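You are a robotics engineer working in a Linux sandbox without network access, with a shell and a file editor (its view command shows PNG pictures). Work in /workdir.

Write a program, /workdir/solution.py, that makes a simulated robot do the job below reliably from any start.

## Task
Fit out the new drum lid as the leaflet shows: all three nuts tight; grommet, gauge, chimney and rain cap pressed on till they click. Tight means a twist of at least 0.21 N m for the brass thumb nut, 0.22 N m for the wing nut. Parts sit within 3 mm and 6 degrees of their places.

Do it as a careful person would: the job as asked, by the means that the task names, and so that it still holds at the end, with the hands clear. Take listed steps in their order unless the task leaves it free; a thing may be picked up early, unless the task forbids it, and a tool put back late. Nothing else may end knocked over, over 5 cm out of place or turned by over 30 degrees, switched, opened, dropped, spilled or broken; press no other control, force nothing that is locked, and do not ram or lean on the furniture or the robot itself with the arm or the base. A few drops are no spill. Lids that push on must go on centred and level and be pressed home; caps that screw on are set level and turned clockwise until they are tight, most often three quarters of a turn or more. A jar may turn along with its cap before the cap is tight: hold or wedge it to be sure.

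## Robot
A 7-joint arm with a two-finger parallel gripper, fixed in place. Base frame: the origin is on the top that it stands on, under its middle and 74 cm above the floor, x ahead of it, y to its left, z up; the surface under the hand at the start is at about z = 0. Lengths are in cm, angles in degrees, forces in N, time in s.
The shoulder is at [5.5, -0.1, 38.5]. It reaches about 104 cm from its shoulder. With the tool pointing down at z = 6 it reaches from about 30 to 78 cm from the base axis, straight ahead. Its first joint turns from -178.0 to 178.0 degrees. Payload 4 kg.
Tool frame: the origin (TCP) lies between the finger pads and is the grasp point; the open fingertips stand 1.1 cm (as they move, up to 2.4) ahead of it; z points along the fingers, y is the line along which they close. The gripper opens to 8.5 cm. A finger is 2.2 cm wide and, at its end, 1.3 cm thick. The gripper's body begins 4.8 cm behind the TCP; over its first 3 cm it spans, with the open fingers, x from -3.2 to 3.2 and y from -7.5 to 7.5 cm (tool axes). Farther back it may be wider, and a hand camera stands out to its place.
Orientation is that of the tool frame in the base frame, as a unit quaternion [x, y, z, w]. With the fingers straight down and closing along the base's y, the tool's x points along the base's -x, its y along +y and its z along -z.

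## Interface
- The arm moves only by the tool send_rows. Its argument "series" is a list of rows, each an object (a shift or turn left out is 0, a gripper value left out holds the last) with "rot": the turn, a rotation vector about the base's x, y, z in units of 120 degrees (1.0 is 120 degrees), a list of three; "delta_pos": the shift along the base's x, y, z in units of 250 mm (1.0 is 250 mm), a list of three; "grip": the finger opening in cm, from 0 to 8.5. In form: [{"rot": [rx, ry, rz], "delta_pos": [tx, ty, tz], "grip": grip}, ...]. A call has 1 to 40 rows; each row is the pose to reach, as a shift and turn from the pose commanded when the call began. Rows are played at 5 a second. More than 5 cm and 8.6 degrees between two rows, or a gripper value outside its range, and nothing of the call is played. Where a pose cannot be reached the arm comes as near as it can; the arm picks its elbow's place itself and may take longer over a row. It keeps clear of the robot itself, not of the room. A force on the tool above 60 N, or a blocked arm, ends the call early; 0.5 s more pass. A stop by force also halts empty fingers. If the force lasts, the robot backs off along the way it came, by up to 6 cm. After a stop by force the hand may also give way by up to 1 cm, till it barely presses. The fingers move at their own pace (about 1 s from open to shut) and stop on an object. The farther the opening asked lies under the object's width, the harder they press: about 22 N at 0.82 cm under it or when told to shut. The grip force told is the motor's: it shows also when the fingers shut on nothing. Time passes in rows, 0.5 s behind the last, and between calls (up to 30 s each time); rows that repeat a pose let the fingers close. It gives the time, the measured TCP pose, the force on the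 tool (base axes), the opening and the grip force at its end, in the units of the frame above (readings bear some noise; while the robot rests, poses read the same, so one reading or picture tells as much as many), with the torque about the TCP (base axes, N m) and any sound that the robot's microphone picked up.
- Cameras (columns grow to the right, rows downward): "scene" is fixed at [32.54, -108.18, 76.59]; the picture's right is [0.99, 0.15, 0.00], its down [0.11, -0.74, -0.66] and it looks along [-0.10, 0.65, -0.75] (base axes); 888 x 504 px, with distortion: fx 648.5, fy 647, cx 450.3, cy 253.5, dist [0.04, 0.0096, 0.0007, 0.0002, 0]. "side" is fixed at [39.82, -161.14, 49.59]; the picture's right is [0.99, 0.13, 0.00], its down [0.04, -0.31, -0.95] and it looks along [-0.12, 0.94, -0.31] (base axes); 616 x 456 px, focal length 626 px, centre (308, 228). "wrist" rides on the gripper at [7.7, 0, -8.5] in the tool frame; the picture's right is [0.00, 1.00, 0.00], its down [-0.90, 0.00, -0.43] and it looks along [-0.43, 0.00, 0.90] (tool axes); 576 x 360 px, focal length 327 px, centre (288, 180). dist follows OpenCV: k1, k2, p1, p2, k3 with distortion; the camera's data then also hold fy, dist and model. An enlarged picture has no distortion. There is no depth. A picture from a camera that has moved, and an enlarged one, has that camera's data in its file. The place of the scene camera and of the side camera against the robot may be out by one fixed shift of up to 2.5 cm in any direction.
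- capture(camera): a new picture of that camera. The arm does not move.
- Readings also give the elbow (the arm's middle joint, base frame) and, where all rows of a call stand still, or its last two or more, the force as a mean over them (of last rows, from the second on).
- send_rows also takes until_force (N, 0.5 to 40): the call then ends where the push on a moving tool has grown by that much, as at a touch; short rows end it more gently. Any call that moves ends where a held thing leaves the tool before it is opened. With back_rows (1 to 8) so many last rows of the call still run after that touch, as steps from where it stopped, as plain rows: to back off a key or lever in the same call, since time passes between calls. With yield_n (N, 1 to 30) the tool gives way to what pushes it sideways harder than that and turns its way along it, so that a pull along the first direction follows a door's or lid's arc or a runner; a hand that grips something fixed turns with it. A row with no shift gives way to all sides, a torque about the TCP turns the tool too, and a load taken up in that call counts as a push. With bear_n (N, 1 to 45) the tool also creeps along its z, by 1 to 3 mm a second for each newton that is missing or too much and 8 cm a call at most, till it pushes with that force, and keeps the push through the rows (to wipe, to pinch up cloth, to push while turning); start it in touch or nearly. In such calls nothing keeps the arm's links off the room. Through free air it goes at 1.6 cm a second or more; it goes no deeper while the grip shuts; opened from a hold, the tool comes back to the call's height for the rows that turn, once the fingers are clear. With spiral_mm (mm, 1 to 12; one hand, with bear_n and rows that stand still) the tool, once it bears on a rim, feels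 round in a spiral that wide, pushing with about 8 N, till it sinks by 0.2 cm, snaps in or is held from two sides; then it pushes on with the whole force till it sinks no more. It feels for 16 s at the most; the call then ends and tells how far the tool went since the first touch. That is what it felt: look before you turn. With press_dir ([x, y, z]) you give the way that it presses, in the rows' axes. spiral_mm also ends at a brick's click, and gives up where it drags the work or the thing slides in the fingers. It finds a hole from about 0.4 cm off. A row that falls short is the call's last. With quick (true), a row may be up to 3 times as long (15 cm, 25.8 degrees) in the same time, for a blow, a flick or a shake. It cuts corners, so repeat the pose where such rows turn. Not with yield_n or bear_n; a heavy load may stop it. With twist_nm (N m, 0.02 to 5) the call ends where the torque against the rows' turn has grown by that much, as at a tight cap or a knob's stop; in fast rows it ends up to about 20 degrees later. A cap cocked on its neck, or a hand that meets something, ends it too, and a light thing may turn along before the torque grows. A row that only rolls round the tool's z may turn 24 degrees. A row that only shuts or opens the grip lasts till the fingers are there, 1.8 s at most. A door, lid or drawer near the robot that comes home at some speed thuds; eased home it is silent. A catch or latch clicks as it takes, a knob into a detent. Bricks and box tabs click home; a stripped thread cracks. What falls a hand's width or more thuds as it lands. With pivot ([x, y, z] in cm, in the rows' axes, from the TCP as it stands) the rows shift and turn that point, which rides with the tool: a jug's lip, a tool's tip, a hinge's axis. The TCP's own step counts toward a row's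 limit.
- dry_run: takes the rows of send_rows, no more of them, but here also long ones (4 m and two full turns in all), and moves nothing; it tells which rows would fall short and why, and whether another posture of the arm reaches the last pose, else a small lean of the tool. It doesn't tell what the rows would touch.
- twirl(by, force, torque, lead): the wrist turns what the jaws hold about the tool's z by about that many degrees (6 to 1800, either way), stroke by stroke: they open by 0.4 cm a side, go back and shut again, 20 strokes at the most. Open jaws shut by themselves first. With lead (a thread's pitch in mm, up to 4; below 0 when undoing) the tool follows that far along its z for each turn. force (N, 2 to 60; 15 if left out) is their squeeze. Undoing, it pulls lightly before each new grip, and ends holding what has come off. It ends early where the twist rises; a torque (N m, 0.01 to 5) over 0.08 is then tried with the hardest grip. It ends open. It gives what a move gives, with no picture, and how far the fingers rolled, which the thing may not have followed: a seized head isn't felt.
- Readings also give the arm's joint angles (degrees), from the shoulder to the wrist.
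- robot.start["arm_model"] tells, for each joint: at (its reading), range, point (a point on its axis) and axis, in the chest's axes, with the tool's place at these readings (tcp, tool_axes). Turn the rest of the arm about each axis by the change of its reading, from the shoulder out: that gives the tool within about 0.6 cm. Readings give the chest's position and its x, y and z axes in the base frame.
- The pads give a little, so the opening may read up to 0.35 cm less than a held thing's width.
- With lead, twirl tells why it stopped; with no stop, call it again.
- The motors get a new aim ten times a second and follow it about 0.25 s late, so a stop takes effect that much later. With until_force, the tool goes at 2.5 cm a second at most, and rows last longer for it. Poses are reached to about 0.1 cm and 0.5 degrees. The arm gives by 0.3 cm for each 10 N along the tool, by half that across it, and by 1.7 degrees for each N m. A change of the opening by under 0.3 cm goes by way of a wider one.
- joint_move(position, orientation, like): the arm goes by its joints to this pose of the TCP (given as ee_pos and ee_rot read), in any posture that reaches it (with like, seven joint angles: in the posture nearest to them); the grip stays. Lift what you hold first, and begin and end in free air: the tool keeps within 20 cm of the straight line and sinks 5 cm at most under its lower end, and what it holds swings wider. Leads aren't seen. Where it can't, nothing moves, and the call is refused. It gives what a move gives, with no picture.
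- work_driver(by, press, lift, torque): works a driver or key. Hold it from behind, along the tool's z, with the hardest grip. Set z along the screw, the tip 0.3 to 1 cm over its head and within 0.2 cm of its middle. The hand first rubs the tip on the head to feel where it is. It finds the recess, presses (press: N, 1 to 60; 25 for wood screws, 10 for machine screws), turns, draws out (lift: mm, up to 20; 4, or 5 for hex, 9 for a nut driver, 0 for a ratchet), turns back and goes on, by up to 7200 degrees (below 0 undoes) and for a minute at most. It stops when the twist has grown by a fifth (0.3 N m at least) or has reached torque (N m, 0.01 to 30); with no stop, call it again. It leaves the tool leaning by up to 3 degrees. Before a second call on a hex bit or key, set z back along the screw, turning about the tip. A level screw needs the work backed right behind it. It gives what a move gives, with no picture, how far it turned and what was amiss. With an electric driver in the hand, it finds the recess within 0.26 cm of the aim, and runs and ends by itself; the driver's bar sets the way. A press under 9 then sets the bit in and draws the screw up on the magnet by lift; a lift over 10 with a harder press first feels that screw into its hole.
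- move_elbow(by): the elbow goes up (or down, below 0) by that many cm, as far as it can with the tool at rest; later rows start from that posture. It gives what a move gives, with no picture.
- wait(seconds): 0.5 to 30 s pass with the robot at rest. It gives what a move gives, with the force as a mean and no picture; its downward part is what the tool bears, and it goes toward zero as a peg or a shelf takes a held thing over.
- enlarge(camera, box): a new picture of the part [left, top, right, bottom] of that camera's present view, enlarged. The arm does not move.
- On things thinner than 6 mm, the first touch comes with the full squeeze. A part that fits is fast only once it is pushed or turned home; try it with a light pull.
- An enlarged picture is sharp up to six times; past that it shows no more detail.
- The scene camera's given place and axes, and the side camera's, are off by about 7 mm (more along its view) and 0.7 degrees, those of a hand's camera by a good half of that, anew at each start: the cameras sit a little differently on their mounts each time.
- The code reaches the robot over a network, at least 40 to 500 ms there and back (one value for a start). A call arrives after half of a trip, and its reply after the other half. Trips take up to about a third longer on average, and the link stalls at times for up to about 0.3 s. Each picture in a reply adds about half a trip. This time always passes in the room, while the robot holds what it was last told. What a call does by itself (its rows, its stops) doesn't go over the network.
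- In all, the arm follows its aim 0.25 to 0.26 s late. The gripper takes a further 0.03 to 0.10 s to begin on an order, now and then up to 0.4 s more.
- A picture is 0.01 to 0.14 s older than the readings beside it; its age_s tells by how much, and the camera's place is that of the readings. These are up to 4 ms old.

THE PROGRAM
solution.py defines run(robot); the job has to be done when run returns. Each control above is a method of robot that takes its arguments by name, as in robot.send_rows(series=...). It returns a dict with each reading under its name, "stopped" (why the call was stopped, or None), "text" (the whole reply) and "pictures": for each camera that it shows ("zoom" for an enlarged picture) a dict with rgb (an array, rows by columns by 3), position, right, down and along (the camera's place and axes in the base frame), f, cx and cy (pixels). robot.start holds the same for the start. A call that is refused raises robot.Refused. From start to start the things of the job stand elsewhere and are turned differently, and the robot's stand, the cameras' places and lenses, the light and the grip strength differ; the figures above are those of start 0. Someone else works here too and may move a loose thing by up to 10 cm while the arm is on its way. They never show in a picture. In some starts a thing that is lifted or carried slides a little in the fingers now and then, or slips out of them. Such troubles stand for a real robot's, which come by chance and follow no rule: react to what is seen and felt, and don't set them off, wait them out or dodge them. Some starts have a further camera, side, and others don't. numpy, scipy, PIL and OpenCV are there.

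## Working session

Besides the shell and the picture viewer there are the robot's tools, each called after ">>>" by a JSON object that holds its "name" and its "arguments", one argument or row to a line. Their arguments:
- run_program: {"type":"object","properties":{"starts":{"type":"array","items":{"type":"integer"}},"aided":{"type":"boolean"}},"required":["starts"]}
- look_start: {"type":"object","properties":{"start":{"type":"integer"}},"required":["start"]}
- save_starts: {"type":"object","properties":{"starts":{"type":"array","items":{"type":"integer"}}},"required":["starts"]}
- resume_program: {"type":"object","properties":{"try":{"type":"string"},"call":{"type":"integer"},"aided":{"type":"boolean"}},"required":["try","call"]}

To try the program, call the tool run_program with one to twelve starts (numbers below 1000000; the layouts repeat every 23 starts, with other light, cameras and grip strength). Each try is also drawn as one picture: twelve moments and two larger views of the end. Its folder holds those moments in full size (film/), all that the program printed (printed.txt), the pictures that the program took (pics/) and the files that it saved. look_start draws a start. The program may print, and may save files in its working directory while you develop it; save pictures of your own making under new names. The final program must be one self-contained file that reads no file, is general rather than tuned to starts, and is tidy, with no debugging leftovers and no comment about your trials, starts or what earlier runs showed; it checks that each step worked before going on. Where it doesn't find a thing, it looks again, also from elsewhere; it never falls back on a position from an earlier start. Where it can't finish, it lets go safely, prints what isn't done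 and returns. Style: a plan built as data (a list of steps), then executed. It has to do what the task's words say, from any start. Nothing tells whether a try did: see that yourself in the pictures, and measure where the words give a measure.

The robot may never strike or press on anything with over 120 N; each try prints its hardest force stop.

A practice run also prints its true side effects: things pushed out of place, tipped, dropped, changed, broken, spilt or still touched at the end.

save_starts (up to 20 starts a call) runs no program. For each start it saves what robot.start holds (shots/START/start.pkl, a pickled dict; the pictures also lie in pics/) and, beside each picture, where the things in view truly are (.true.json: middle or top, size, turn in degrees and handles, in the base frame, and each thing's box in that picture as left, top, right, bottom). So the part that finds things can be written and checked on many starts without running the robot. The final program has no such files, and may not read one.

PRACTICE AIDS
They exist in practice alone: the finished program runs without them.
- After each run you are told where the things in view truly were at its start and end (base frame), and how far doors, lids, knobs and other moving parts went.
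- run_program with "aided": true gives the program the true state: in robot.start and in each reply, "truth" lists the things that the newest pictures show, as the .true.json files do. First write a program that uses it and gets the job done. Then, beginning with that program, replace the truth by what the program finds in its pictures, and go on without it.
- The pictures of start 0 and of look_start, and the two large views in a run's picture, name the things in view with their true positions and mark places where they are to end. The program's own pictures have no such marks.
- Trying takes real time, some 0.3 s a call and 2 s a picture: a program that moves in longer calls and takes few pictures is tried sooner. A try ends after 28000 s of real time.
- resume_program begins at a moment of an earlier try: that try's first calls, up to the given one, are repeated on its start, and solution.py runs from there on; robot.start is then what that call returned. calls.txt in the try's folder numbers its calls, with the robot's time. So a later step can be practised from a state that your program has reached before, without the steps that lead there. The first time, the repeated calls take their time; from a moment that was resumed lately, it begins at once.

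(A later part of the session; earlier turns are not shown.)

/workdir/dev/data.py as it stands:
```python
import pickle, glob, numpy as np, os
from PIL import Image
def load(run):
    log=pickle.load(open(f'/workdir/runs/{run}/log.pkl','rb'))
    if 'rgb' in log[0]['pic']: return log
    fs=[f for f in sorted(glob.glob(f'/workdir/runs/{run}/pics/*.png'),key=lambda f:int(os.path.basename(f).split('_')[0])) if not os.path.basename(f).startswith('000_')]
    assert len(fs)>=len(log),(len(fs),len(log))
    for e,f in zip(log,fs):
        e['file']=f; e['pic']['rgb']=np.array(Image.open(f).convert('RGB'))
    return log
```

>>> {"name": "run_program", "arguments": {
  "starts": [46,47,48,49,50,51,52,53,54,55,57,73],
  "aided": true
}}

```text
start 46: the program ran to its end; ended at 2821 s after 1087 calls; force stops 0; side effects: none; picture: runs/022_start46/film.png
truly, at the start (base frame, cm): new drum lid middle [13.8, -31.8, 5.0], turned -46.0 degrees; steel spacer middle [28.3, -53.7, 2.2], turned -45.0 degrees; steel spacer middle [31.8, -57.3, 2.2], turned -45.0 degrees; wooden handle bar middle [28.6, -63.3, 2.8], turned -45.0 degrees; damper disc middle [36.1, -49.5, 2.9], turned -45.0 degrees; copper washer middle [42.4, -55.9, 2.2], turned -45.0 degrees; brass thumb nut middle [36.4, -61.9, 1.8], turned -45.0 degrees; brass thumb nut middle [41.0, -66.5, 1.8], turned -45.0 degrees; wing nut middle [37.5, -72.1, 2.1], turned -45.0 degrees; chimney pipe middle [41.4, -42.8, 4.5], turned -45.0 degrees; red rain cap middle [47.4, -48.8, 3.0], turned -45.0 degrees; blue grommet middle [48.1, -60.8, 2.4], turned -45.0 degrees; pit gauge middle [53.7, -55.2, 4.5], turned -45.0 degrees
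truly, at the end (base frame, cm): new drum lid middle [13.8, -31.7, 5.0], turned -46.0 degrees; steel spacer middle [9.8, -27.5, 5.7], turned -53.0 degrees; steel spacer middle [17.7, -35.9, 5.7], turned -43.0 degrees; wooden handle bar middle [13.8, -31.6, 7.7], turned -46.0 degrees; damper disc middle [7.9, -37.5, 5.2], turned -46.0 degrees; copper washer middle [7.9, -37.4, 5.0], turned -53.0 degrees; brass thumb nut middle [9.8, -27.5, 9.2], turned -54.0 degrees; brass thumb nut middle [17.8, -35.8, 9.2], turned -45.0 degrees; wing nut middle [7.8, -37.4, 6.3], turned -43.0 degrees; chimney pipe middle [15.2, -22.2, 8.0], turned -47.0 degrees; red rain cap middle [15.2, -22.2, 12.4], turned -44.0 degrees; blue grommet middle [23.4, -30.7, 4.7], turned -24.0 degrees; pit gauge middle [23.4, -30.7, 4.6], turned -46.0 degrees; leaflet middle [44.4, -21.4, 13.3], turned -41.0 degrees
truly, parts that move: brown takeout box right front ear turns from 90 (shut) to 0 (open) degrees: -0 at the start, -0 to -0 on the way, -0 at the end; brown takeout box front wall turns from 90 (shut) to 0 (open) degrees: 0 at the start, 0 to 0 on the way, 0 at the end; brown takeout box left front ear turns from 90 (shut) to 0 (open) degrees: -0 at the start, -0 to -0 on the way, -0 at the end
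first spacer: dropped on purpose; trying again
second spacer: dropped on purpose; trying again
handle bar: dropped on purpose; trying again
first thumb nut: dropped on purpose; trying again
second thumb nut: dropped on purpose; trying again
second thumb nut: the part slipped out of the fingers; trying again
damper disc: dropped on purpose; trying again
washer: dropped on purpose; trying again
wing nut: dropped on purpose; trying again
grommet: dropped on purpose; trying again
gauge: dropped on purpose; trying again
chimney: dropped on purpose; trying again
chimney: the part would not go on; trying again
rain cap: dropped on purpose; trying again
end t 2820.6 calls 1087 cpu 1849

start 47: the program ran to its end; ended at 2524 s after 1060 calls; force stops 0; side effects: none; picture: runs/022_start47/film.png
truly, at the start (base frame, cm): new drum lid middle [13.9, -33.3, 5.0], turned -46.0 degrees; steel spacer middle [28.3, -53.7, 2.2], turned -45.0 degrees; steel spacer middle [31.8, -57.3, 2.2], turned -45.0 degrees; wooden handle bar middle [28.6, -63.3, 2.8], turned -45.0 degrees; damper disc middle [36.1, -49.5, 2.9], turned -45.0 degrees; copper washer middle [42.4, -55.9, 2.2], turned -45.0 degrees; brass thumb nut middle [36.4, -61.9, 1.8], turned -45.0 degrees; brass thumb nut middle [41.0, -66.5, 1.8], turned -45.0 degrees; wing nut middle [37.5, -72.1, 2.1], turned -45.0 degrees; chimney pipe middle [41.4, -42.8, 4.5], turned -45.0 degrees; red rain cap middle [47.4, -48.8, 3.0], turned -45.0 degrees; blue grommet middle [48.1, -60.8, 2.4], turned -45.0 degrees; pit gauge middle [53.7, -55.2, 4.5], turned -45.0 degrees; leaflet middle [45.7, -24.7, 13.3], turned -46.0 degrees; hardware board middle [39.2, -56.9, 2.8], turned -45.0 degrees
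truly, at the end (base frame, cm): new drum lid middle [6.0, -25.8, 5.0], turned -56.0 degrees; steel spacer middle [2.8, -21.1, 5.7], turned -93.0 degrees; steel spacer middle [9.3, -30.7, 5.7], turned -57.0 degrees; wooden handle bar middle [6.0, -25.7, 7.7], turned -56.0 degrees; damper disc middle [-0.9, -30.5, 5.2], turned -56.0 degrees; copper washer middle [-0.9, -30.5, 5.0], turned 162.0 degrees; brass thumb nut middle [2.8, -21.0, 9.2], turned -96.0 degrees; brass thumb nut middle [9.3, -30.6, 9.2], turned -36.0 degrees; wing nut middle [-0.9, -30.5, 6.3], turned -85.0 degrees; chimney pipe middle [20.2, -38.0, 4.5], turned -33.0 degrees; red rain cap middle [23.9, -41.3, 3.0], turned -39.0 degrees; blue grommet middle [15.7, -26.5, 4.7], turned -113.0 degrees; pit gauge middle [35.5, -58.0, 1.8], turned 91.0 degrees; hardware board middle [21.1, -54.1, 2.8], turned -39.0 degrees
truly, parts that move: brown takeout box front wall turns from 90 (shut) to 0 (open) degrees: 0 at the start, 0 to 0 on the way, 0 at the end; brown takeout box left front ear turns from 90 (shut) to 0 (open) degrees: -0 at the start, -0 to -0 on the way, -0 at the end; brown takeout box left inner wall turns from 90 (shut) to 0 (open) degrees: 0 at the start, 0 to 0 on the way, 0 at the end
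first spacer: dropped on purpose; trying again
second spacer: dropped on purpose; trying again
handle bar: dropped on purpose; trying again
first thumb nut: dropped on purpose; trying again
first thumb nut: the part is stuck; trying again
first thumb nut: the part is stuck; trying again
second thumb nut: dropped on purpose; trying again
damper disc: dropped on purpose; trying again
washer: dropped on purpose; trying again
wing nut: dropped on purpose; trying again
grommet: dropped on purpose; trying again
gauge: dropped on purpose; trying again
gauge: the arm was stopped: stopped in row 9: the arm was blocked; the commanded pose is now the measured one; trying again
gauge: the lid is no longer where it was; trying again
gauge: the fingers met something on the way down; trying again
gauge: the fingers met something on the way down; trying again
gauge: the fingers met something on the way down; trying again
gauge: the lid is no longer where it was; trying again
gauge: the lid is no longer where it was; trying again
gauge: the fingers met something on the way down; trying again
FAILED gauge too many attempts at the gauge failed
FAILED chimney the part was not found
end t 2523.8 calls 1060 cpu 2179

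start 48: the program ran to its end; ended at 2114 s after 849 calls; force stops 0; side effects: lid washer on the floor; picture: runs/022_start48/film.png
truly, at the start (base frame, cm): new drum lid middle [14.6, -34.7, 5.0], turned -45.0 degrees; steel spacer middle [28.3, -53.7, 2.2], turned -45.0 degrees; steel spacer middle [31.8, -57.3, 2.2], turned -45.0 degrees; wooden handle bar middle [28.6, -63.3, 2.8], turned -45.0 degrees; damper disc middle [36.1, -49.5, 2.9], turned -45.0 degrees; copper washer middle [42.4, -55.9, 2.2], turned -45.0 degrees; brass thumb nut middle [36.4, -61.9, 1.8], turned -45.0 degrees; brass thumb nut middle [41.0, -66.5, 1.8], turned -45.0 degrees; wing nut middle [37.5, -72.1, 2.1], turned -45.0 degrees; chimney pipe middle [41.4, -42.8, 4.5], turned -45.0 degrees; red rain cap middle [47.4, -48.8, 3.0], turned -45.0 degrees; blue grommet middle [48.1, -60.8, 2.4], turned -45.0 degrees; pit gauge middle [53.7, -55.2, 4.5], turned -45.0 degrees
truly, at the end (base frame, cm): new drum lid middle [14.5, -34.7, 5.0], turned -45.0 degrees; steel spacer middle [10.3, -30.6, 5.7], turned -39.0 degrees; steel spacer middle [18.6, -38.8, 5.7], turned -58.0 degrees; wooden handle bar middle [14.6, -34.7, 7.7], turned -45.0 degrees; damper disc middle [8.6, -40.6, 5.2], turned -44.0 degrees; copper washer middle [21.0, -37.1, -73.8], turned -164.0 degrees; brass thumb nut middle [10.4, -30.6, 9.2], turned -55.0 degrees; brass thumb nut middle [18.6, -38.8, 9.2], turned -69.0 degrees; wing nut middle [37.4, -72.1, 2.1], turned -45.0 degrees; chimney pipe middle [15.8, -25.2, 8.0], turned -45.0 degrees; red rain cap middle [15.8, -25.2, 12.4], turned -48.0 degrees; blue grommet middle [24.1, -33.6, 4.7], turned 160.0 degrees; pit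 gauge middle [59.0, -36.8, 1.3], turned -55.0 degrees; leaflet middle [37.5, -16.4, 13.3], turned -44.0 degrees
first spacer: dropped on purpose; trying again
second spacer: dropped on purpose; trying again
handle bar: dropped on purpose; trying again
first thumb nut: dropped on purpose; trying again
second thumb nut: dropped on purpose; trying again
damper disc: dropped on purpose; trying again
damper disc: the part slipped out of the fingers; trying again
washer: dropped on purpose; trying again
FAILED washer the part was not found
grommet: dropped on purpose; trying again
gauge: dropped on purpose; trying again
FAILED gauge the part was not found
chimney: dropped on purpose; trying again
chimney: the part is stuck; trying again
chimney: the part is stuck; trying again
rain cap: dropped on purpose; trying again
end t 2114.1 calls 849 cpu 2557

start 49: the program ran to its end; ended at 1958 s after 844 calls; force stops 0; side effects: none; picture: runs/022_start49/film.png
truly, at the start (base frame, cm): new drum lid middle [14.3, -31.7, 5.0], turned -44.0 degrees; steel spacer middle [28.3, -53.7, 2.2], turned -45.0 degrees; steel spacer middle [31.8, -57.3, 2.2], turned -45.0 degrees; wooden handle bar middle [28.6, -63.3, 2.8], turned -45.0 degrees; damper disc middle [36.1, -49.5, 2.9], turned -45.0 degrees; copper washer middle [42.4, -55.9, 2.2], turned -45.0 degrees; brass thumb nut middle [36.4, -61.9, 1.8], turned -45.0 degrees; brass thumb nut middle [41.0, -66.5, 1.8], turned -45.0 degrees; wing nut middle [37.5, -72.1, 2.1], turned -45.0 degrees; chimney pipe middle [41.4, -42.8, 4.5], turned -45.0 degrees; red rain cap middle [47.4, -48.8, 3.0], turned -45.0 degrees; blue grommet middle [48.1, -60.8, 2.4], turned -45.0 degrees; pit gauge middle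 [53.7, -55.2, 4.5], turned -45.0 degrees; hardware board middle [39.2, -56.9, 2.8], turned -45.0 degrees; leaflet middle [44.0, -20.1, 13.3], turned -42.0 degrees
truly, at the end (base frame, cm): new drum lid middle [14.3, -31.7, 5.0], turned -44.0 degrees; steel spacer middle [10.0, -27.7, 5.7], turned -67.0 degrees; steel spacer middle [18.4, -35.7, 5.7], turned -44.0 degrees; wooden handle bar middle [14.3, -31.8, 7.7], turned -44.0 degrees; damper disc middle [29.8, -48.5, 1.7], turned -48.0 degrees; copper washer middle [42.3, -55.7, 2.2], turned -45.0 degrees; brass thumb nut middle [10.1, -27.7, 9.2], turned -45.0 degrees; brass thumb nut middle [18.5, -35.7, 9.2], turned -24.0 degrees; wing nut middle [37.4, -72.0, 2.1], turned -45.0 degrees; chimney pipe middle [15.3, -22.2, 8.0], turned -152.0 degrees; red rain cap middle [15.2, -22.2, 12.3], turned 33.0 degrees; blue grommet middle [23.8, -30.3, 4.7], turned 169.0 degrees; pit gauge middle [49.6, -39.4, 1.3], turned 168.0 degrees; leaflet middle [44.0, -20.1, 13.3], turned -42.0 degrees
first spacer: dropped on purpose; trying again
second spacer: dropped on purpose; trying again
handle bar: dropped on purpose; trying again
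first thumb nut: dropped on purpose; trying again
first thumb nut: the part is stuck; trying again
second thumb nut: dropped on purpose; trying again
damper disc: dropped on purpose; trying again
FAILED damper disc a part lies where the hand cannot take it
grommet: dropped on purpose; trying again
gauge: dropped on purpose; trying again
FAILED gauge a part lies where the hand cannot take it
chimney: dropped on purpose; trying again
rain cap: dropped on purpose; trying again
FAILED rain cap too many attempts at the rain cap failed
end t 1958.3 calls 844 cpu 1264

start 50: the program ran to its end; ended at 2293 s after 985 calls; force stops 0; side effects: none; picture: runs/022_start50/film.png
truly, at the start (base frame, cm): new drum lid middle [14.9, -33.7, 5.0], turned -40.0 degrees; steel spacer middle [28.3, -53.7, 2.2], turned -45.0 degrees; steel spacer middle [31.8, -57.3, 2.2], turned -45.0 degrees; wooden handle bar middle [28.6, -63.3, 2.8], turned -45.0 degrees; damper disc middle [36.1, -49.5, 2.9], turned -45.0 degrees; copper washer middle [42.4, -55.9, 2.2], turned -45.0 degrees; brass thumb nut middle [36.4, -61.9, 1.8], turned -45.0 degrees; brass thumb nut middle [41.0, -66.5, 1.8], turned -45.0 degrees; wing nut middle [37.5, -72.1, 2.1], turned -45.0 degrees; chimney pipe middle [41.4, -42.8, 4.5], turned -45.0 degrees; red rain cap middle [47.4, -48.8, 3.0], turned -45.0 degrees; blue grommet middle [48.1, -60.8, 2.4], turned -45.0 degrees; pit gauge middle [53.7, -55.2, 4.5], turned -45.0 degrees; hardware board middle [39.2, -56.9, 2.8], turned -45.0 degrees
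truly, at the end (base frame, cm): new drum lid middle [14.7, -33.7, 5.0], turned -40.0 degrees; steel spacer middle [10.3, -30.0, 5.7], turned -128.0 degrees; steel spacer middle [19.2, -37.4, 5.7], turned -41.0 degrees; wooden handle bar middle [14.8, -33.7, 7.7], turned -40.0 degrees; damper disc middle [9.5, -40.1, 5.2], turned -39.0 degrees; copper washer middle [9.4, -40.1, 5.0], turned -49.0 degrees; brass thumb nut middle [10.3, -30.0, 9.2], turned -84.0 degrees; brass thumb nut middle [19.2, -37.4, 9.2], turned -75.0 degrees; wing nut middle [9.4, -40.1, 6.3], turned -37.0 degrees; chimney pipe middle [15.1, -24.1, 8.0], turned 66.0 degrees; red rain cap middle [15.1, -24.1, 12.4], turned 62.0 degrees; blue grommet middle [24.2, -31.7, 4.7], turned -21.0 degrees; pit gauge middle [24.2, -31.7, 4.6], turned -40.0 degrees; leaflet middle [46.4, -23.4, 13.3], turned -44.0 degrees
truly, parts that move: brown takeout box right front ear turns from 90 (shut) to 0 (open) degrees: -0 at the start, -0 to -0 on the way, -0 at the end; brown takeout box left front ear turns from 90 (shut) to 0 (open) degrees: -0 at the start, -0 to -0 on the way, -0 at the end; brown takeout box front wall turns from 90 (shut) to 0 (open) degrees: 0 at the start, 0 to 0 on the way, 0 at the end
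first spacer: dropped on purpose; trying again
second spacer: dropped on purpose; trying again
handle bar: dropped on purpose; trying again
first thumb nut: dropped on purpose; trying again
first thumb nut: the part is stuck; trying again
second thumb nut: dropped on purpose; trying again
damper disc: dropped on purpose; trying again
washer: dropped on purpose; trying again
wing nut: dropped on purpose; trying again
grommet: dropped on purpose; trying again
gauge: dropped on purpose; trying again
chimney: dropped on purpose; trying again
rain cap: dropped on purpose; trying again
end t 2292.7 calls 985 cpu 967

start 51: the program ran to its end; ended at 2316 s after 963 calls; force stops 0; side effects: none; picture: runs/022_start51/film.png
truly, at the start (base frame, cm): new drum lid middle [14.9, -32.6, 5.0], turned -49.0 degrees; steel spacer middle [28.3, -53.7, 2.2], turned -45.0 degrees; steel spacer middle [31.8, -57.3, 2.2], turned -45.0 degrees; wooden handle bar middle [28.6, -63.3, 2.8], turned -45.0 degrees; damper disc middle [36.1, -49.5, 2.9], turned -45.0 degrees; copper washer middle [42.4, -55.9, 2.2], turned -45.0 degrees; brass thumb nut middle [36.4, -61.9, 1.8], turned -45.0 degrees; brass thumb nut middle [41.0, -66.5, 1.8], turned -45.0 degrees; wing nut middle [37.5, -72.1, 2.1], turned -45.0 degrees; chimney pipe middle [41.4, -42.8, 4.5], turned -45.0 degrees; red rain cap middle [47.4, -48.8, 3.0], turned -45.0 degrees; blue grommet middle [48.1, -60.8, 2.4], turned -45.0 degrees; pit gauge middle [53.7, -55.2, 4.5], turned -45.0 degrees; leaflet middle [44.1, -19.8, 13.3], turned -48.0 degrees; hardware board middle [39.2, -56.9, 2.8], turned -45.0 degrees
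truly, at the end (base frame, cm): new drum lid middle [14.8, -32.7, 5.0], turned -49.0 degrees; steel spacer middle [11.0, -28.3, 5.7], turned -42.0 degrees; steel spacer middle [18.7, -37.1, 5.7], turned -41.0 degrees; wooden handle bar middle [14.7, -32.6, 7.7], turned -49.0 degrees; damper disc middle [8.6, -38.2, 5.2], turned -49.0 degrees; copper washer middle [8.5, -38.2, 5.0], turned -59.0 degrees; brass thumb nut middle [11.0, -28.3, 9.2], turned 28.0 degrees; brass thumb nut middle [18.6, -37.0, 9.2], turned -70.0 degrees; wing nut middle [8.6, -38.1, 6.3], turned -63.0 degrees; chimney pipe middle [16.7, -23.3, 8.0], turned -44.0 degrees; red rain cap middle [16.7, -23.3, 12.4], turned -47.0 degrees; blue grommet middle [24.5, -32.2, 4.7], turned -89.0 degrees; pit gauge middle [43.1, -36.3, 3.7], turned 123.0 degrees; leaflet middle [44.1, -19.8, 13.3], turned -48.0 degrees
first spacer: dropped on purpose; trying again
second spacer: dropped on purpose; trying again
handle bar: dropped on purpose; trying again
first thumb nut: dropped on purpose; trying again
second thumb nut: dropped on purpose; trying again
damper disc: dropped on purpose; trying again
washer: dropped on purpose; trying again
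wing nut: dropped on purpose; trying again
grommet: dropped on purpose; trying again
gauge: dropped on purpose; trying again
FAILED gauge the part was not found
chimney: dropped on purpose; trying again
rain cap: dropped on purpose; trying again
end t 2316.3 calls 963 cpu 2513

start 52: the program ran to its end; ended at 2805 s after 1128 calls; force stops 0; side effects: none; picture: runs/022_start52/film.png
truly, at the start (base frame, cm): new drum lid middle [14.5, -33.4, 5.0], turned -46.0 degrees; steel spacer middle [28.3, -53.7, 2.2], turned -45.0 degrees; steel spacer middle [31.8, -57.3, 2.2], turned -45.0 degrees; wooden handle bar middle [28.6, -63.3, 2.8], turned -45.0 degrees; damper disc middle [36.1, -49.5, 2.9], turned -45.0 degrees; copper washer middle [42.4, -55.9, 2.2], turned -45.0 degrees; brass thumb nut middle [36.4, -61.9, 1.8], turned -45.0 degrees; brass thumb nut middle [41.0, -66.5, 1.8], turned -45.0 degrees; wing nut middle [37.5, -72.1, 2.1], turned -45.0 degrees; chimney pipe middle [41.4, -42.8, 4.5], turned -45.0 degrees; red rain cap middle [47.4, -48.8, 3.0], turned -45.0 degrees; blue grommet middle [48.1, -60.8, 2.4], turned -45.0 degrees; pit gauge middle [53.7, -55.2, 4.5], turned -45.0 degrees; leaflet middle [44.1, -21.0, 13.3], turned -46.0 degrees
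truly, at the end (base frame, cm): new drum lid middle [14.3, -33.3, 5.0], turned -47.0 degrees; steel spacer middle [10.3, -29.1, 5.7], turned -82.0 degrees; steel spacer middle [18.3, -37.5, 5.7], turned 17.0 degrees; wooden handle bar middle [14.4, -33.3, 7.7], turned -46.0 degrees; damper disc middle [8.3, -39.1, 5.2], turned -46.0 degrees; copper washer middle [8.3, -39.1, 5.0], turned -87.0 degrees; brass thumb nut middle [10.3, -29.1, 9.2], turned -62.0 degrees; brass thumb nut middle [18.3, -37.5, 9.2], turned -56.0 degrees; wing nut middle [8.3, -39.0, 6.3], turned -58.0 degrees; chimney pipe middle [15.8, -23.9, 8.0], turned 32.0 degrees; red rain cap middle [15.8, -23.9, 12.3], turned -49.0 degrees; blue grommet middle [24.0, -32.5, 4.7], turned -35.0 degrees; pit gauge middle [59.3, -37.9, 1.3], turned -22.0 degrees; leaflet middle [44.1, -20.9, 13.3], turned -46.0 degrees
first spacer: dropped on purpose; trying again
second spacer: dropped on purpose; trying again
handle bar: dropped on purpose; trying again
first thumb nut: dropped on purpose; trying again
second thumb nut: dropped on purpose; trying again
damper disc: dropped on purpose; trying again
washer: dropped on purpose; trying again
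wing nut: dropped on purpose; trying again
grommet: dropped on purpose; trying again
gauge: dropped on purpose; trying again
FAILED gauge the part was not found
chimney: dropped on purpose; trying again
rain cap: dropped on purpose; trying again
FAILED rain cap too many attempts at the rain cap failed
end t 2804.7 calls 1128 cpu 3800

start 53: the program ran to its end; ended at 2168 s after 1028 calls; force stops 0; side effects: none; picture: runs/022_start53/film.png
truly, at the start (base frame, cm): new drum lid middle [15.5, -33.7, 5.0], turned -51.0 degrees; steel spacer middle [28.3, -53.7, 2.2], turned -45.0 degrees; steel spacer middle [31.8, -57.3, 2.2], turned -45.0 degrees; wooden handle bar middle [28.6, -63.3, 2.8], turned -45.0 degrees; damper disc middle [36.1, -49.5, 2.9], turned -45.0 degrees; copper washer middle [42.4, -55.9, 2.2], turned -45.0 degrees; brass thumb nut middle [36.4, -61.9, 1.8], turned -45.0 degrees; brass thumb nut middle [41.0, -66.5, 1.8], turned -45.0 degrees; wing nut middle [37.5, -72.1, 2.1], turned -45.0 degrees; chimney pipe middle [41.4, -42.8, 4.5], turned -45.0 degrees; red rain cap middle [47.4, -48.8, 3.0], turned -45.0 degrees; blue grommet middle [48.1, -60.8, 2.4], turned -45.0 degrees; pit gauge middle [53.7, -55.2, 4.5], turned -45.0 degrees; leaflet middle [44.7, -20.1, 13.3], turned -45.0 degrees; hardware board middle [39.2, -56.9, 2.8], turned -45.0 degrees
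truly, at the end (base frame, cm): new drum lid middle [15.4, -33.6, 5.0], turned -51.0 degrees; steel spacer middle [11.7, -29.1, 5.7], turned -73.0 degrees; steel spacer middle [19.1, -38.1, 5.7], turned 1.0 degrees; wooden handle bar middle [15.4, -33.6, 7.7], turned -50.0 degrees; damper disc middle [9.0, -38.8, 5.2], turned -50.0 degrees; copper washer middle [9.0, -38.8, 5.0], turned -41.0 degrees; brass thumb nut middle [11.8, -29.1, 9.2], turned -82.0 degrees; brass thumb nut middle [19.1, -38.1, 9.2], turned -75.0 degrees; wing nut middle [9.0, -38.9, 6.3], turned 164.0 degrees; chimney pipe middle [17.6, -24.3, 8.0], turned -48.0 degrees; red rain cap middle [17.6, -24.3, 12.4], turned -24.0 degrees; blue grommet middle [25.1, -33.4, 4.7], turned -72.0 degrees; pit gauge middle [25.1, -33.4, 4.6], turned -133.0 degrees; leaflet middle [44.7, -20.1, 13.3], turned -45.0 degrees
truly, parts that move: brown takeout box right front ear turns from 90 (shut) to 0 (open) degrees: -0 at the start, -0 to -0 on the way, -0 at the end; brown takeout box front wall turns from 90 (shut) to 0 (open) degrees: 0 at the start, 0 to 0 on the way, 0 at the end; brown takeout box right outer wall turns from 90 (shut) to 0 (open) degrees: 0 at the start, 0 to 0 on the way, 0 at the end; brown takeout box right inner wall turns from 90 (shut) to 0 (open) degrees: 0 at the start, 0 to 0 on the way, 0 at the end
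first spacer: dropped on purpose; trying again
second spacer: dropped on purpose; trying again
handle bar: dropped on purpose; trying again
first thumb nut: dropped on purpose; trying again
second thumb nut: dropped on purpose; trying again
damper disc: dropped on purpose; trying again
washer: dropped on purpose; trying again
wing nut: dropped on purpose; trying again
wing nut: the arm was stopped: stopped in row 2: the held thing left the tool; the commanded pose is now the measured one; trying again
wing nut: the arm was stopped: stopped in row 2: the held thing left the tool; the commanded pose is now the measured one; trying again
grommet: dropped on purpose; trying again
gauge: dropped on purpose; trying again
chimney: dropped on purpose; trying again
rain cap: dropped on purpose; trying again
rain cap: the part is no longer where it was; trying again
end t 2167.5 calls 1028 cpu 1411

start 54: the program ran to its end; ended at 3458 s after 919 calls; force stops 0; side effects: none; picture: runs/022_start54/film.png
truly, at the start (base frame, cm): new drum lid middle [15.1, -33.2, 5.0], turned -44.0 degrees; steel spacer middle [28.3, -53.7, 2.2], turned -45.0 degrees; steel spacer middle [31.8, -57.3, 2.2], turned -45.0 degrees; wooden handle bar middle [28.6, -63.3, 2.8], turned -45.0 degrees; damper disc middle [36.1, -49.5, 2.9], turned -45.0 degrees; copper washer middle [42.4, -55.9, 2.2], turned -45.0 degrees; brass thumb nut middle [36.4, -61.9, 1.8], turned -45.0 degrees; brass thumb nut middle [41.0, -66.5, 1.8], turned -45.0 degrees; wing nut middle [37.5, -72.1, 2.1], turned -45.0 degrees; chimney pipe middle [41.4, -42.8, 4.5], turned -45.0 degrees; red rain cap middle [47.4, -48.8, 3.0], turned -45.0 degrees; blue grommet middle [48.1, -60.8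, 2.4], turned -45.0 degrees; pit gauge middle [53.7, -55.2, 4.5], turned -45.0 degrees; leaflet middle [47.6, -23.0, 13.3], turned -43.0 degrees; hardware board middle [39.2, -56.9, 2.8], turned -45.0 degrees
truly, at the end (base frame, cm): 
first spacer: dropped on purpose; trying again
second spacer: dropped on purpose; trying again
handle bar: dropped on purpose; trying again
FAILED handle bar the part was not found
damper disc: dropped on purpose; trying again
washer: dropped on purpose; trying again
wing nut: dropped on purpose; trying again
wing nut: the fingers missed the part; trying again
wing nut: the part is no longer where it was; trying again
wing nut: the fingers missed the part; trying again
wing nut: the fingers missed the part; trying again
wing nut: the fingers missed the part; trying again
grommet: dropped on purpose; trying again
gauge: dropped on purpose; trying again
FAILED gauge the part was not found
chimney: dropped on purpose; trying again
rain cap: dropped on purpose; trying again
FAILED rain cap the part was not found
end t 3458.0 calls 919 cpu 7829

start 55: the program ran to its end; ended at 1810 s after 852 calls; force stops 0; side effects: none; picture: runs/022_start55/film.png
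truly, at the start (base frame, cm): new drum lid middle [13.4, -31.6, 5.0], turned -44.0 degrees; steel spacer middle [28.3, -53.7, 2.2], turned -45.0 degrees; steel spacer middle [31.8, -57.3, 2.2], turned -45.0 degrees; wooden handle bar middle [28.6, -63.3, 2.8], turned -45.0 degrees; damper disc middle [36.1, -49.5, 2.9], turned -45.0 degrees; copper washer middle [42.4, -55.9, 2.2], turned -45.0 degrees; brass thumb nut middle [36.4, -61.9, 1.8], turned -45.0 degrees; brass thumb nut middle [41.0, -66.5, 1.8], turned -45.0 degrees; wing nut middle [37.5, -72.1, 2.1], turned -45.0 degrees; chimney pipe middle [41.4, -42.8, 4.5], turned -45.0 degrees; red rain cap middle [47.4, -48.8, 3.0], turned -45.0 degrees; blue grommet middle [48.1, -60.8, 2.4], turned -45.0 degrees; pit gauge middle [53.7, -55.2, 4.5], turned -45.0 degrees; leaflet middle [43.9, -20.3, 13.3], turned -49.0 degrees; hardware board middle [39.2, -56.9, 2.8], turned -45.0 degrees
truly, at the end (base frame, cm): new drum lid middle [13.4, -31.6, 5.0], turned -44.0 degrees; steel spacer middle [9.2, -27.5, 5.7], turned -133.0 degrees; steel spacer middle [17.6, -35.6, 5.7], turned -39.0 degrees; wooden handle bar middle [13.4, -31.7, 7.7], turned -44.0 degrees; damper disc middle [7.5, -37.5, 5.2], turned -44.0 degrees; copper washer middle [7.6, -37.5, 5.0], turned -7.0 degrees; brass thumb nut middle [9.2, -27.5, 9.2], turned -51.0 degrees; brass thumb nut middle [17.5, -35.6, 9.2], turned -57.0 degrees; wing nut middle [7.6, -37.5, 6.3], turned -41.0 degrees; chimney pipe middle [14.5, -22.1, 8.0], turned -33.0 degrees; red rain cap middle [14.5, -22.1, 12.4], turned 147.0 degrees; blue grommet middle [41.5, -47.1, 2.0], turned -82.0 degrees; pit gauge middle [53.7, -55.2, 4.5], turned -45.0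 degrees; leaflet middle [43.9, -20.3, 13.3], turned -49.0 degrees
first spacer: dropped on purpose; trying again
second spacer: dropped on purpose; trying again
handle bar: dropped on purpose; trying again
first thumb nut: dropped on purpose; trying again
second thumb nut: dropped on purpose; trying again
damper disc: dropped on purpose; trying again
washer: dropped on purpose; trying again
wing nut: dropped on purpose; trying again
grommet: dropped on purpose; trying again
FAILED grommet a part lies where the hand cannot take it
chimney: dropped on purpose; trying again
rain cap: dropped on purpose; trying again
end t 1810.3 calls 852 cpu 979

start 57: the program ran to its end; ended at 3261 s after 1035 calls; force stops 0; side effects: none; picture: runs/022_start57/film.png
truly, at the start (base frame, cm): new drum lid middle [14.7, -32.4, 5.0], turned -47.0 degrees; steel spacer middle [28.3, -53.7, 2.2], turned -45.0 degrees; steel spacer middle [31.8, -57.3, 2.2], turned -45.0 degrees; wooden handle bar middle [28.6, -63.3, 2.8], turned -45.0 degrees; damper disc middle [36.1, -49.5, 2.9], turned -45.0 degrees; copper washer middle [42.4, -55.9, 2.2], turned -45.0 degrees; brass thumb nut middle [36.4, -61.9, 1.8], turned -45.0 degrees; brass thumb nut middle [41.0, -66.5, 1.8], turned -45.0 degrees; wing nut middle [37.5, -72.1, 2.1], turned -45.0 degrees; chimney pipe middle [41.4, -42.8, 4.5], turned -45.0 degrees; red rain cap middle [47.4, -48.8, 3.0], turned -45.0 degrees; blue grommet middle [48.1, -60.8, 2.4], turned -45.0 degrees; pit gauge middle [53.7, -55.2, 4.5], turned -45.0 degrees; hardware board middle [39.2, -56.9, 2.8], turned -45.0 degrees; leaflet middle [45.5, -22.1, 13.3], turned -48.0 degrees
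truly, at the end (base frame, cm): new drum lid middle [15.3, -32.4, 5.0], turned -46.0 degrees; steel spacer middle [11.3, -28.3, 5.7], turned -67.0 degrees; steel spacer middle [19.2, -36.6, 5.7], turned -1.0 degrees; wooden handle bar middle [15.3, -32.5, 7.7], turned -46.0 degrees; damper disc middle [9.4, -38.2, 5.2], turned -60.0 degrees; copper washer middle [9.3, -38.1, 5.0], turned 24.0 degrees; brass thumb nut middle [11.3, -28.3, 9.2], turned -54.0 degrees; brass thumb nut middle [19.3, -36.6, 9.2], turned -86.0 degrees; wing nut middle [36.0, -53.5, 2.1], turned 148.0 degrees; chimney pipe middle [16.7, -23.0, 8.0], turned -46.0 degrees; red rain cap middle [44.4, -49.0, 3.8], turned 127.0 degrees; blue grommet middle [24.9, -31.5, 4.7], turned -69.0 degrees; pit gauge middle [24.9, -31.5, 4.6], turned 165.0 degrees; hardware board middle [39.2, -56.9, 2.8], turned -45.0 degrees
first spacer: dropped on purpose; trying again
second spacer: dropped on purpose; trying again
handle bar: dropped on purpose; trying again
first thumb nut: dropped on purpose; trying again
second thumb nut: dropped on purpose; trying again
damper disc: dropped on purpose; trying again
washer: dropped on purpose; trying again
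wing nut: dropped on purpose; trying again
wing nut: the fingers missed the part; trying again
wing nut: the fingers missed the part; trying again
wing nut: the fingers missed the part; trying again
wing nut: the part slipped out of the fingers; trying again
wing nut: the fingers missed the part; trying again
wing nut: the part slipped out of the fingers; trying again
wing nut: the part slipped out of the fingers; trying again
wing nut: the part slipped out of the fingers; trying again
wing nut: the part slipped out of the fingers; trying again
FAILED wing nut too many attempts at the wing nut failed
grommet: dropped on purpose; trying again
gauge: dropped on purpose; trying again
chimney: dropped on purpose; trying again
rain cap: dropped on purpose; trying again
rain cap: a pose was out of reach; trying again
FAILED rain cap the part was not found
end t 3260.3 calls 1035 cpu 2925

start 73: the program ran to its end; ended at 3152 s after 1186 calls; force stops 0; side effects: none; picture: runs/022_start73/film.png
truly, at the start (base frame, cm): new drum lid middle [14.8, -33.7, 5.0], turned -40.0 degrees; steel spacer middle [28.3, -53.7, 2.2], turned -45.0 degrees; steel spacer middle [31.8, -57.3, 2.2], turned -45.0 degrees; wooden handle bar middle [28.6, -63.3, 2.8], turned -45.0 degrees; damper disc middle [36.1, -49.5, 2.9], turned -45.0 degrees; copper washer middle [42.4, -55.9, 2.2], turned -45.0 degrees; brass thumb nut middle [36.4, -61.9, 1.8], turned -45.0 degrees; brass thumb nut middle [41.0, -66.5, 1.8], turned -45.0 degrees; wing nut middle [37.5, -72.1, 2.1], turned -45.0 degrees; chimney pipe middle [41.4, -42.8, 4.5], turned -45.0 degrees; red rain cap middle [47.4, -48.8, 3.0], turned -45.0 degrees; blue grommet middle [48.1, -60.8, 2.4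], turned -45.0 degrees; pit gauge middle [53.7, -55.2, 4.5], turned -45.0 degrees; leaflet middle [46.3, -23.4, 13.3], turned -44.0 degrees
truly, at the end (base frame, cm): new drum lid middle [14.8, -33.7, 5.0], turned -40.0 degrees; steel spacer middle [10.2, -29.9, 5.7], turned 38.0 degrees; steel spacer middle [19.3, -37.3, 5.7], turned 51.0 degrees; wooden handle bar middle [14.8, -33.7, 7.7], turned -40.0 degrees; damper disc middle [9.5, -40.1, 5.2], turned -40.0 degrees; copper washer middle [9.4, -40.0, 5.0], turned 176.0 degrees; brass thumb nut middle [10.3, -30.0, 9.2], turned -56.0 degrees; brass thumb nut middle [19.2, -37.4, 9.2], turned -109.0 degrees; wing nut middle [9.5, -40.1, 6.3], turned -54.0 degrees; chimney pipe middle [15.1, -24.1, 8.0], turned -51.0 degrees; red rain cap middle [15.1, -24.1, 12.4], turned -29.0 degrees; blue grommet middle [24.2, -31.7, 4.9], turned -10.0 degrees; pit gauge middle [47.9, -41.7, 3.6], turned 45.0 degrees; leaflet middle [46.3, -23.4, 13.3], turned -44.0 degrees
first spacer: dropped on purpose; trying again
second spacer: dropped on purpose; trying again
handle bar: dropped on purpose; trying again
first thumb nut: dropped on purpose; trying again
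second thumb nut: dropped on purpose; trying again
second thumb nut: the part would not go on; trying again
damper disc: dropped on purpose; trying again
washer: dropped on purpose; trying again
wing nut: dropped on purpose; trying again
grommet: dropped on purpose; trying again
gauge: dropped on purpose; trying again
FAILED gauge the part was not found
chimney: dropped on purpose; trying again
rain cap: dropped on purpose; trying again
rain cap: the fingers met something on the way down; trying again
end t 3152.2 calls 1186 cpu 3795
```

```bash
cd /workdir/dev; cat lib.py; cat t15.py; cat t20.py; cat t21.py
```

```text
import sys, time, pickle
for f in ('p1_geometry','p2_shapes','p3_vision','p4_arm','p5_job','p6_plan'): exec(compile(open(f'/workdir/dev/{f}.py').read(),f,'exec'))
from data import load
from mont import mont
np.set_printoptions(suppress=True,precision=2,linewidth=170)
def mkview(e,cam): return View(e['pic'],cam,(Pose(e['p'],Rotation.from_quat(e['q']).as_matrix()),e['grip']) if e.get('cam','wrist')=='wrist' else None)
def draw(v,bodies,others=(),k=2,crop=None):
    im=cv2.resize(v.image,None,fx=k,fy=k,interpolation=cv2.INTER_CUBIC).clip(0,255).astype(np.uint8)
    for b in bodies:
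        P,_=b.outline(v.pose.place,others); P=P[v.shows(P)]
        for u in (v.project(P)+.5)*k-.5: cv2.circle(im,tuple(int(x) for x in np.round(u*16)),14,(0,255,0),-1,cv2.LINE_AA,4)
    if crop is not None:
        c=(v.project(bodies[0].middle)*k).astype(int); h=int(crop/v.pixel_size(bodies[0].middle)*k)
        im=cv2.resize(cv2.getRectSubPix(im,(2*h,2*h),tuple(map(float,c))),(400,400),interpolation=cv2.INTER_AREA)
    return im
def tru(e,name): return [t for t in e['truth'] or [] if name in t['name']]
SH=dict(spacer=SPACER,handle=BAR,thumb=THUMB_NUT,disc=DISC,washer=WASHER,wing=WING_NUT,grommet=GROMMET,gauge=GAUGE,chimney=CHIMNEY,cap=RAIN_CAP)
def calibrated(s):
    M=pickle.load(open('/tmp/M.pkl','rb')); cam=Camera(); cam.mount=M[s][0].copy(); L=load(f'010_start{s}'); lid=Body(LID,Pose(*M[s][1:]))
    v=mkview([e for e in L if e['tag']=='lid'][0],cam); P=lid.pose(ring(11.5,4.5)[:,:3]); c=np.median(sample(v.image,v.project(P)[None])[0],axis=0); cam.cast=(c/c.mean()).astype(np.float32)
    return L,cam,lid
def state(run):
    S=pickle.load(open(f'/workdir/runs/{run}/state.pkl','rb')); cam=Camera(); cam.mount,cam.cast=S['mount'],S['cast']
    return load(run),cam,Body(LID,Pose(*S['lid'])),Body(BOARD,Pose(*S['board']))
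def tbody(t,shape):
    b=Body(shape,Pose(axes=spin(t['yaw']))); b.pose=b.pose.shifted(np.array(t['centre'])-b.middle); return b
def world(run,e,target):
    """lid with fitted parts and loose parts (from the truth of the run's pictures up to e), without the target step's part"""
    L,cam,lid,board=state(run); names=[s.name for s in PLAN]; k=names.index(target)
    T=tru(e,'drum lid')
    for s in PLAN[:k]: lid.fitted.append(Body(s.shape,Pose([*s.spot,s.seat])))
    home={'spacer':[(31.8,-57.3,2.2)],'handle':[(28.6,-63.3,2.8)],'thumb':[(36.4,-61.9,1.8),(41,-66.5,1.8)],'disc':[(36.1,-49.5,2.9)],'washer':[(42.4,-55.9,2.2)],'wing':[(37.5,-72.1,2.1)],'grommet':[(48.1,-60.8,2.4)],'gauge':[(53.7,-55.2,4.5)],'chimney':[(41.4,-42.8,4.5)],'cap':[(47.4,-48.8,3.0)]}
    loose=[]
    for s in PLAN[k+1:]:
        key=[n for n in SH if SH[n] is s.shape][0]; loose.append(tbody(dict(centre=home[key].pop(),yaw=-45),s.shape))
    return L,cam,lid,board,loose
def pairs():
    for d in pickle.load(open('/workdir/dev/pairs.pkl','rb')):
        cam=Camera(); cam.mount,cam.cast=d['mount'].copy(),d['cast']
        for e in d['views']: e['pic']['rgb']=cv2.imdecode(e['pic']['rgb'],1)
        yield d,[mkview(e,cam) for e in d['views']],Body(SH[d['key']],Pose(*d['fit']))
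from lib import *
import re
K={'spacer':'spacer','bar':'handle','thumb':'thumb','wing':'wing','grommet':'grommet','gauge':'gauge','chimney':'chimney','cap':'cap','disc':'disc','washer':'washer'}
def failures(prefix,starts):
    for s in starts:
        run=f'{prefix}_start{s}'; last=None; pic=None
        for l in open(f'/workdir/runs/{run}/trace.txt'):
            m=re.match(r'\s+\d+ picture (\d+) (\w+)',l)
            if m: pic=int(m[1])
            if l.startswith('polish'): last=l.strip()
            if l.startswith('PRINT FAILED'):
                name=[p.name for p in PLAN if l[13:].startswith(p.name)][0]; key=[K[k] for k in K if k in name][0]
                yield run,name,key,pic,last,l[13:].strip()
if __name__=='__main__':
    ims=[]
    for run,name,key,pic,last,why in sorted(failures(sys.argv[1],sys.argv[2].split(',')),key=lambda f:f[2]):
        if len(sys.argv)>3 and key not in sys.argv[3:]: continue
        L,cam,lid,board=state(run)
        j=max(i for i in range(pic+1) if L[i]['tag']==name and tru(L[i],key)); 
        v=mkview(L[j],cam); t=min(tru(L[j],key),key=lambda t:(not t.get('tilt'),length(v.project(np.array(t['centre']))-[288,180])))
        print(len(ims),run[4:],why[:40],'| true',t['centre'],t.get('tilt'),'|',last[7:110])
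        c=v.project(np.array(t['centre'])); h=int(max(7,SH[key].size*1.1)/v.pixel_size(np.array(t['centre'])))
        k=min(h,180); im=cv2.resize(cv2.getRectSubPix(v.image.astype(np.uint8),(2*k,2*k),tuple(map(float,c))),(300,300)); cv2.putText(im,f'{len(ims)} {run[9:]} {key}',(4,16),0,.55,(0,255,0),2); ims.append(im)
    mont(ims,'/tmp/a.png',6,1)
# planner on recorded landings: chain of layovers till direct
from mock import *
NAMES=[s.name for s in PLAN]
def scene(o):
    f=world(); b=f.bench; k=NAMES.index(o['step'])
    b.lid=Body(LID,Pose(*o['lid'])); b.board=Body(BOARD,Pose(*o['board']))
    lf=Body(LEAFLET,Pose(at_height(o['leaflet']['centre'],0),spin(o['leaflet']['yaw']))); b.leaflet=lf
    parts=list(b.loose)
    for s,p in zip(PLAN[:k],parts): b.loose.remove(p); p.pose=Pose([*s.spot,s.seat]); b.lid.fitted.append(p)
    part=parts[k]; part.pose=Pose(o['place'],o['axes'])
    sunk=-b.ground().gap(part.lowest[None]); part.pose=part.pose.raised(sunk if 0<sunk<.35 else 0)
    return f,part,PLAN[k]
def plan(f,part,step,n=0):
    pl=Planner(f.bench,part,[]); turns=[(6.0 if a and part.shape is GAUGE else 0.0,a) for a in range(0,360,step.period or 15)]
    slack=0.0 if step.fastening=='press' else max(.3,.5*(step.mouth-step.seat))
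    c=pl.direct(f.goal(step),turns,slack,12+6*n)
    if c: return 'D',c
    c=pl.layover()
    if c: return 'L',c
    return 'D',pl.direct(f.goal(step),turns,slack,np.inf)
def desc(kind,c):
    g,t=c; return f"{kind}{'p' if g.pinch else ''} w{g.grip.width:.1f} s{slant((g.pose@g.hand).axes):.0f}/{slant((t@g.hand).axes):.0f} c{g.cost:.1f}"+(f" ->t{t.tilt:.0f}" if kind=='L' else '')
def chain(o):
    f,part,step=scene(o); out=[]
    for n in range(5):
        kind,c=plan(f,part,step,n)
        if not c: return False,out+['NONE']
        out.append(desc(kind,c))
        if kind=='D': return True,out
        t=c[1]; tilt=t.tilt
        if part.shape is WING_NUT and tilt>45: part.pose=resting(WING_NUT,spin(bearing(t.axes[:,2]))@pitch(95)@spin(73),at_height(t(WING_NUT.middle),1)).pose
        elif part.shape is BAR and tilt<46: part.pose=resting(BAR,t.levelled(t.place).axes,at_height(t(BAR.middle),2)).pose
        elif tilt<46 and part.shape not in (GROMMET,GAUGE): part.pose=resting(part.shape,t.levelled(t.place).axes,at_height(t(part.shape.middle),1)).pose
        else: part.pose=t
    return False,out
if __name__=='__main__':
    O=pickle.load(open('landings.pkl','rb'))
    for i,o in sorted(enumerate(O),key=lambda io:io[1]['key']):
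        if len(sys.argv)>1 and o['key'] not in sys.argv[1:]: continue
        t0=time.time(); ok,out=chain(o); P=Pose(o['place'],o['axes'])
        if not ok or len(out)>1 or P.tilt>5 or time.time()-t0>5: print(i,o['run'][4:],o['key'],P(SH[o['key']].middle).round(1),f't{P.tilt:.0f}','OK ' if ok else 'BAD',*out,f'{time.time()-t0:.0f}s',sep=' | ',flush=True)
from t20 import *
O=pickle.load(open('landings.pkl','rb'))
for i in map(int,sys.argv[1:]):
    f,part,step=scene(O[i]); pl=Planner(f.bench,part,[]); print('==',i,O[i]['key'],part.pose.axes[2],'spots',np.array(pl.free_spots()).round(0).tolist(),len(pl.grasps))
    rows=[]
    for a in pl.grasps:
        if a.cost==np.inf: continue
        cl=[(min(c:=np.minimum(pl.relief.clearances(g.pose@g.hand,g.opening),pl.emptied.clearances(g.pose@g.hand,g.grip.width))),c) for g in a.variants()]
        m,c=max(cl,key=lambda x:x[0]); rows.append((m,a.pinch,a.grip.width,round(slant(a.hand.axes)),round(slant((a.pose@a.hand).axes)),c,round(a.cost,1)))
    seen=set()
    for r in sorted(rows,key=lambda r:-r[0]):
        k=(r[1],round(r[2],1),r[3]//12)
        if k not in seen: seen.add(k); print('  pinch' if r[1] else '  square',f'w{r[2]:.1f} lean {r[3]} slant {r[4]} clear {r[5]} cost {r[6]}')
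```

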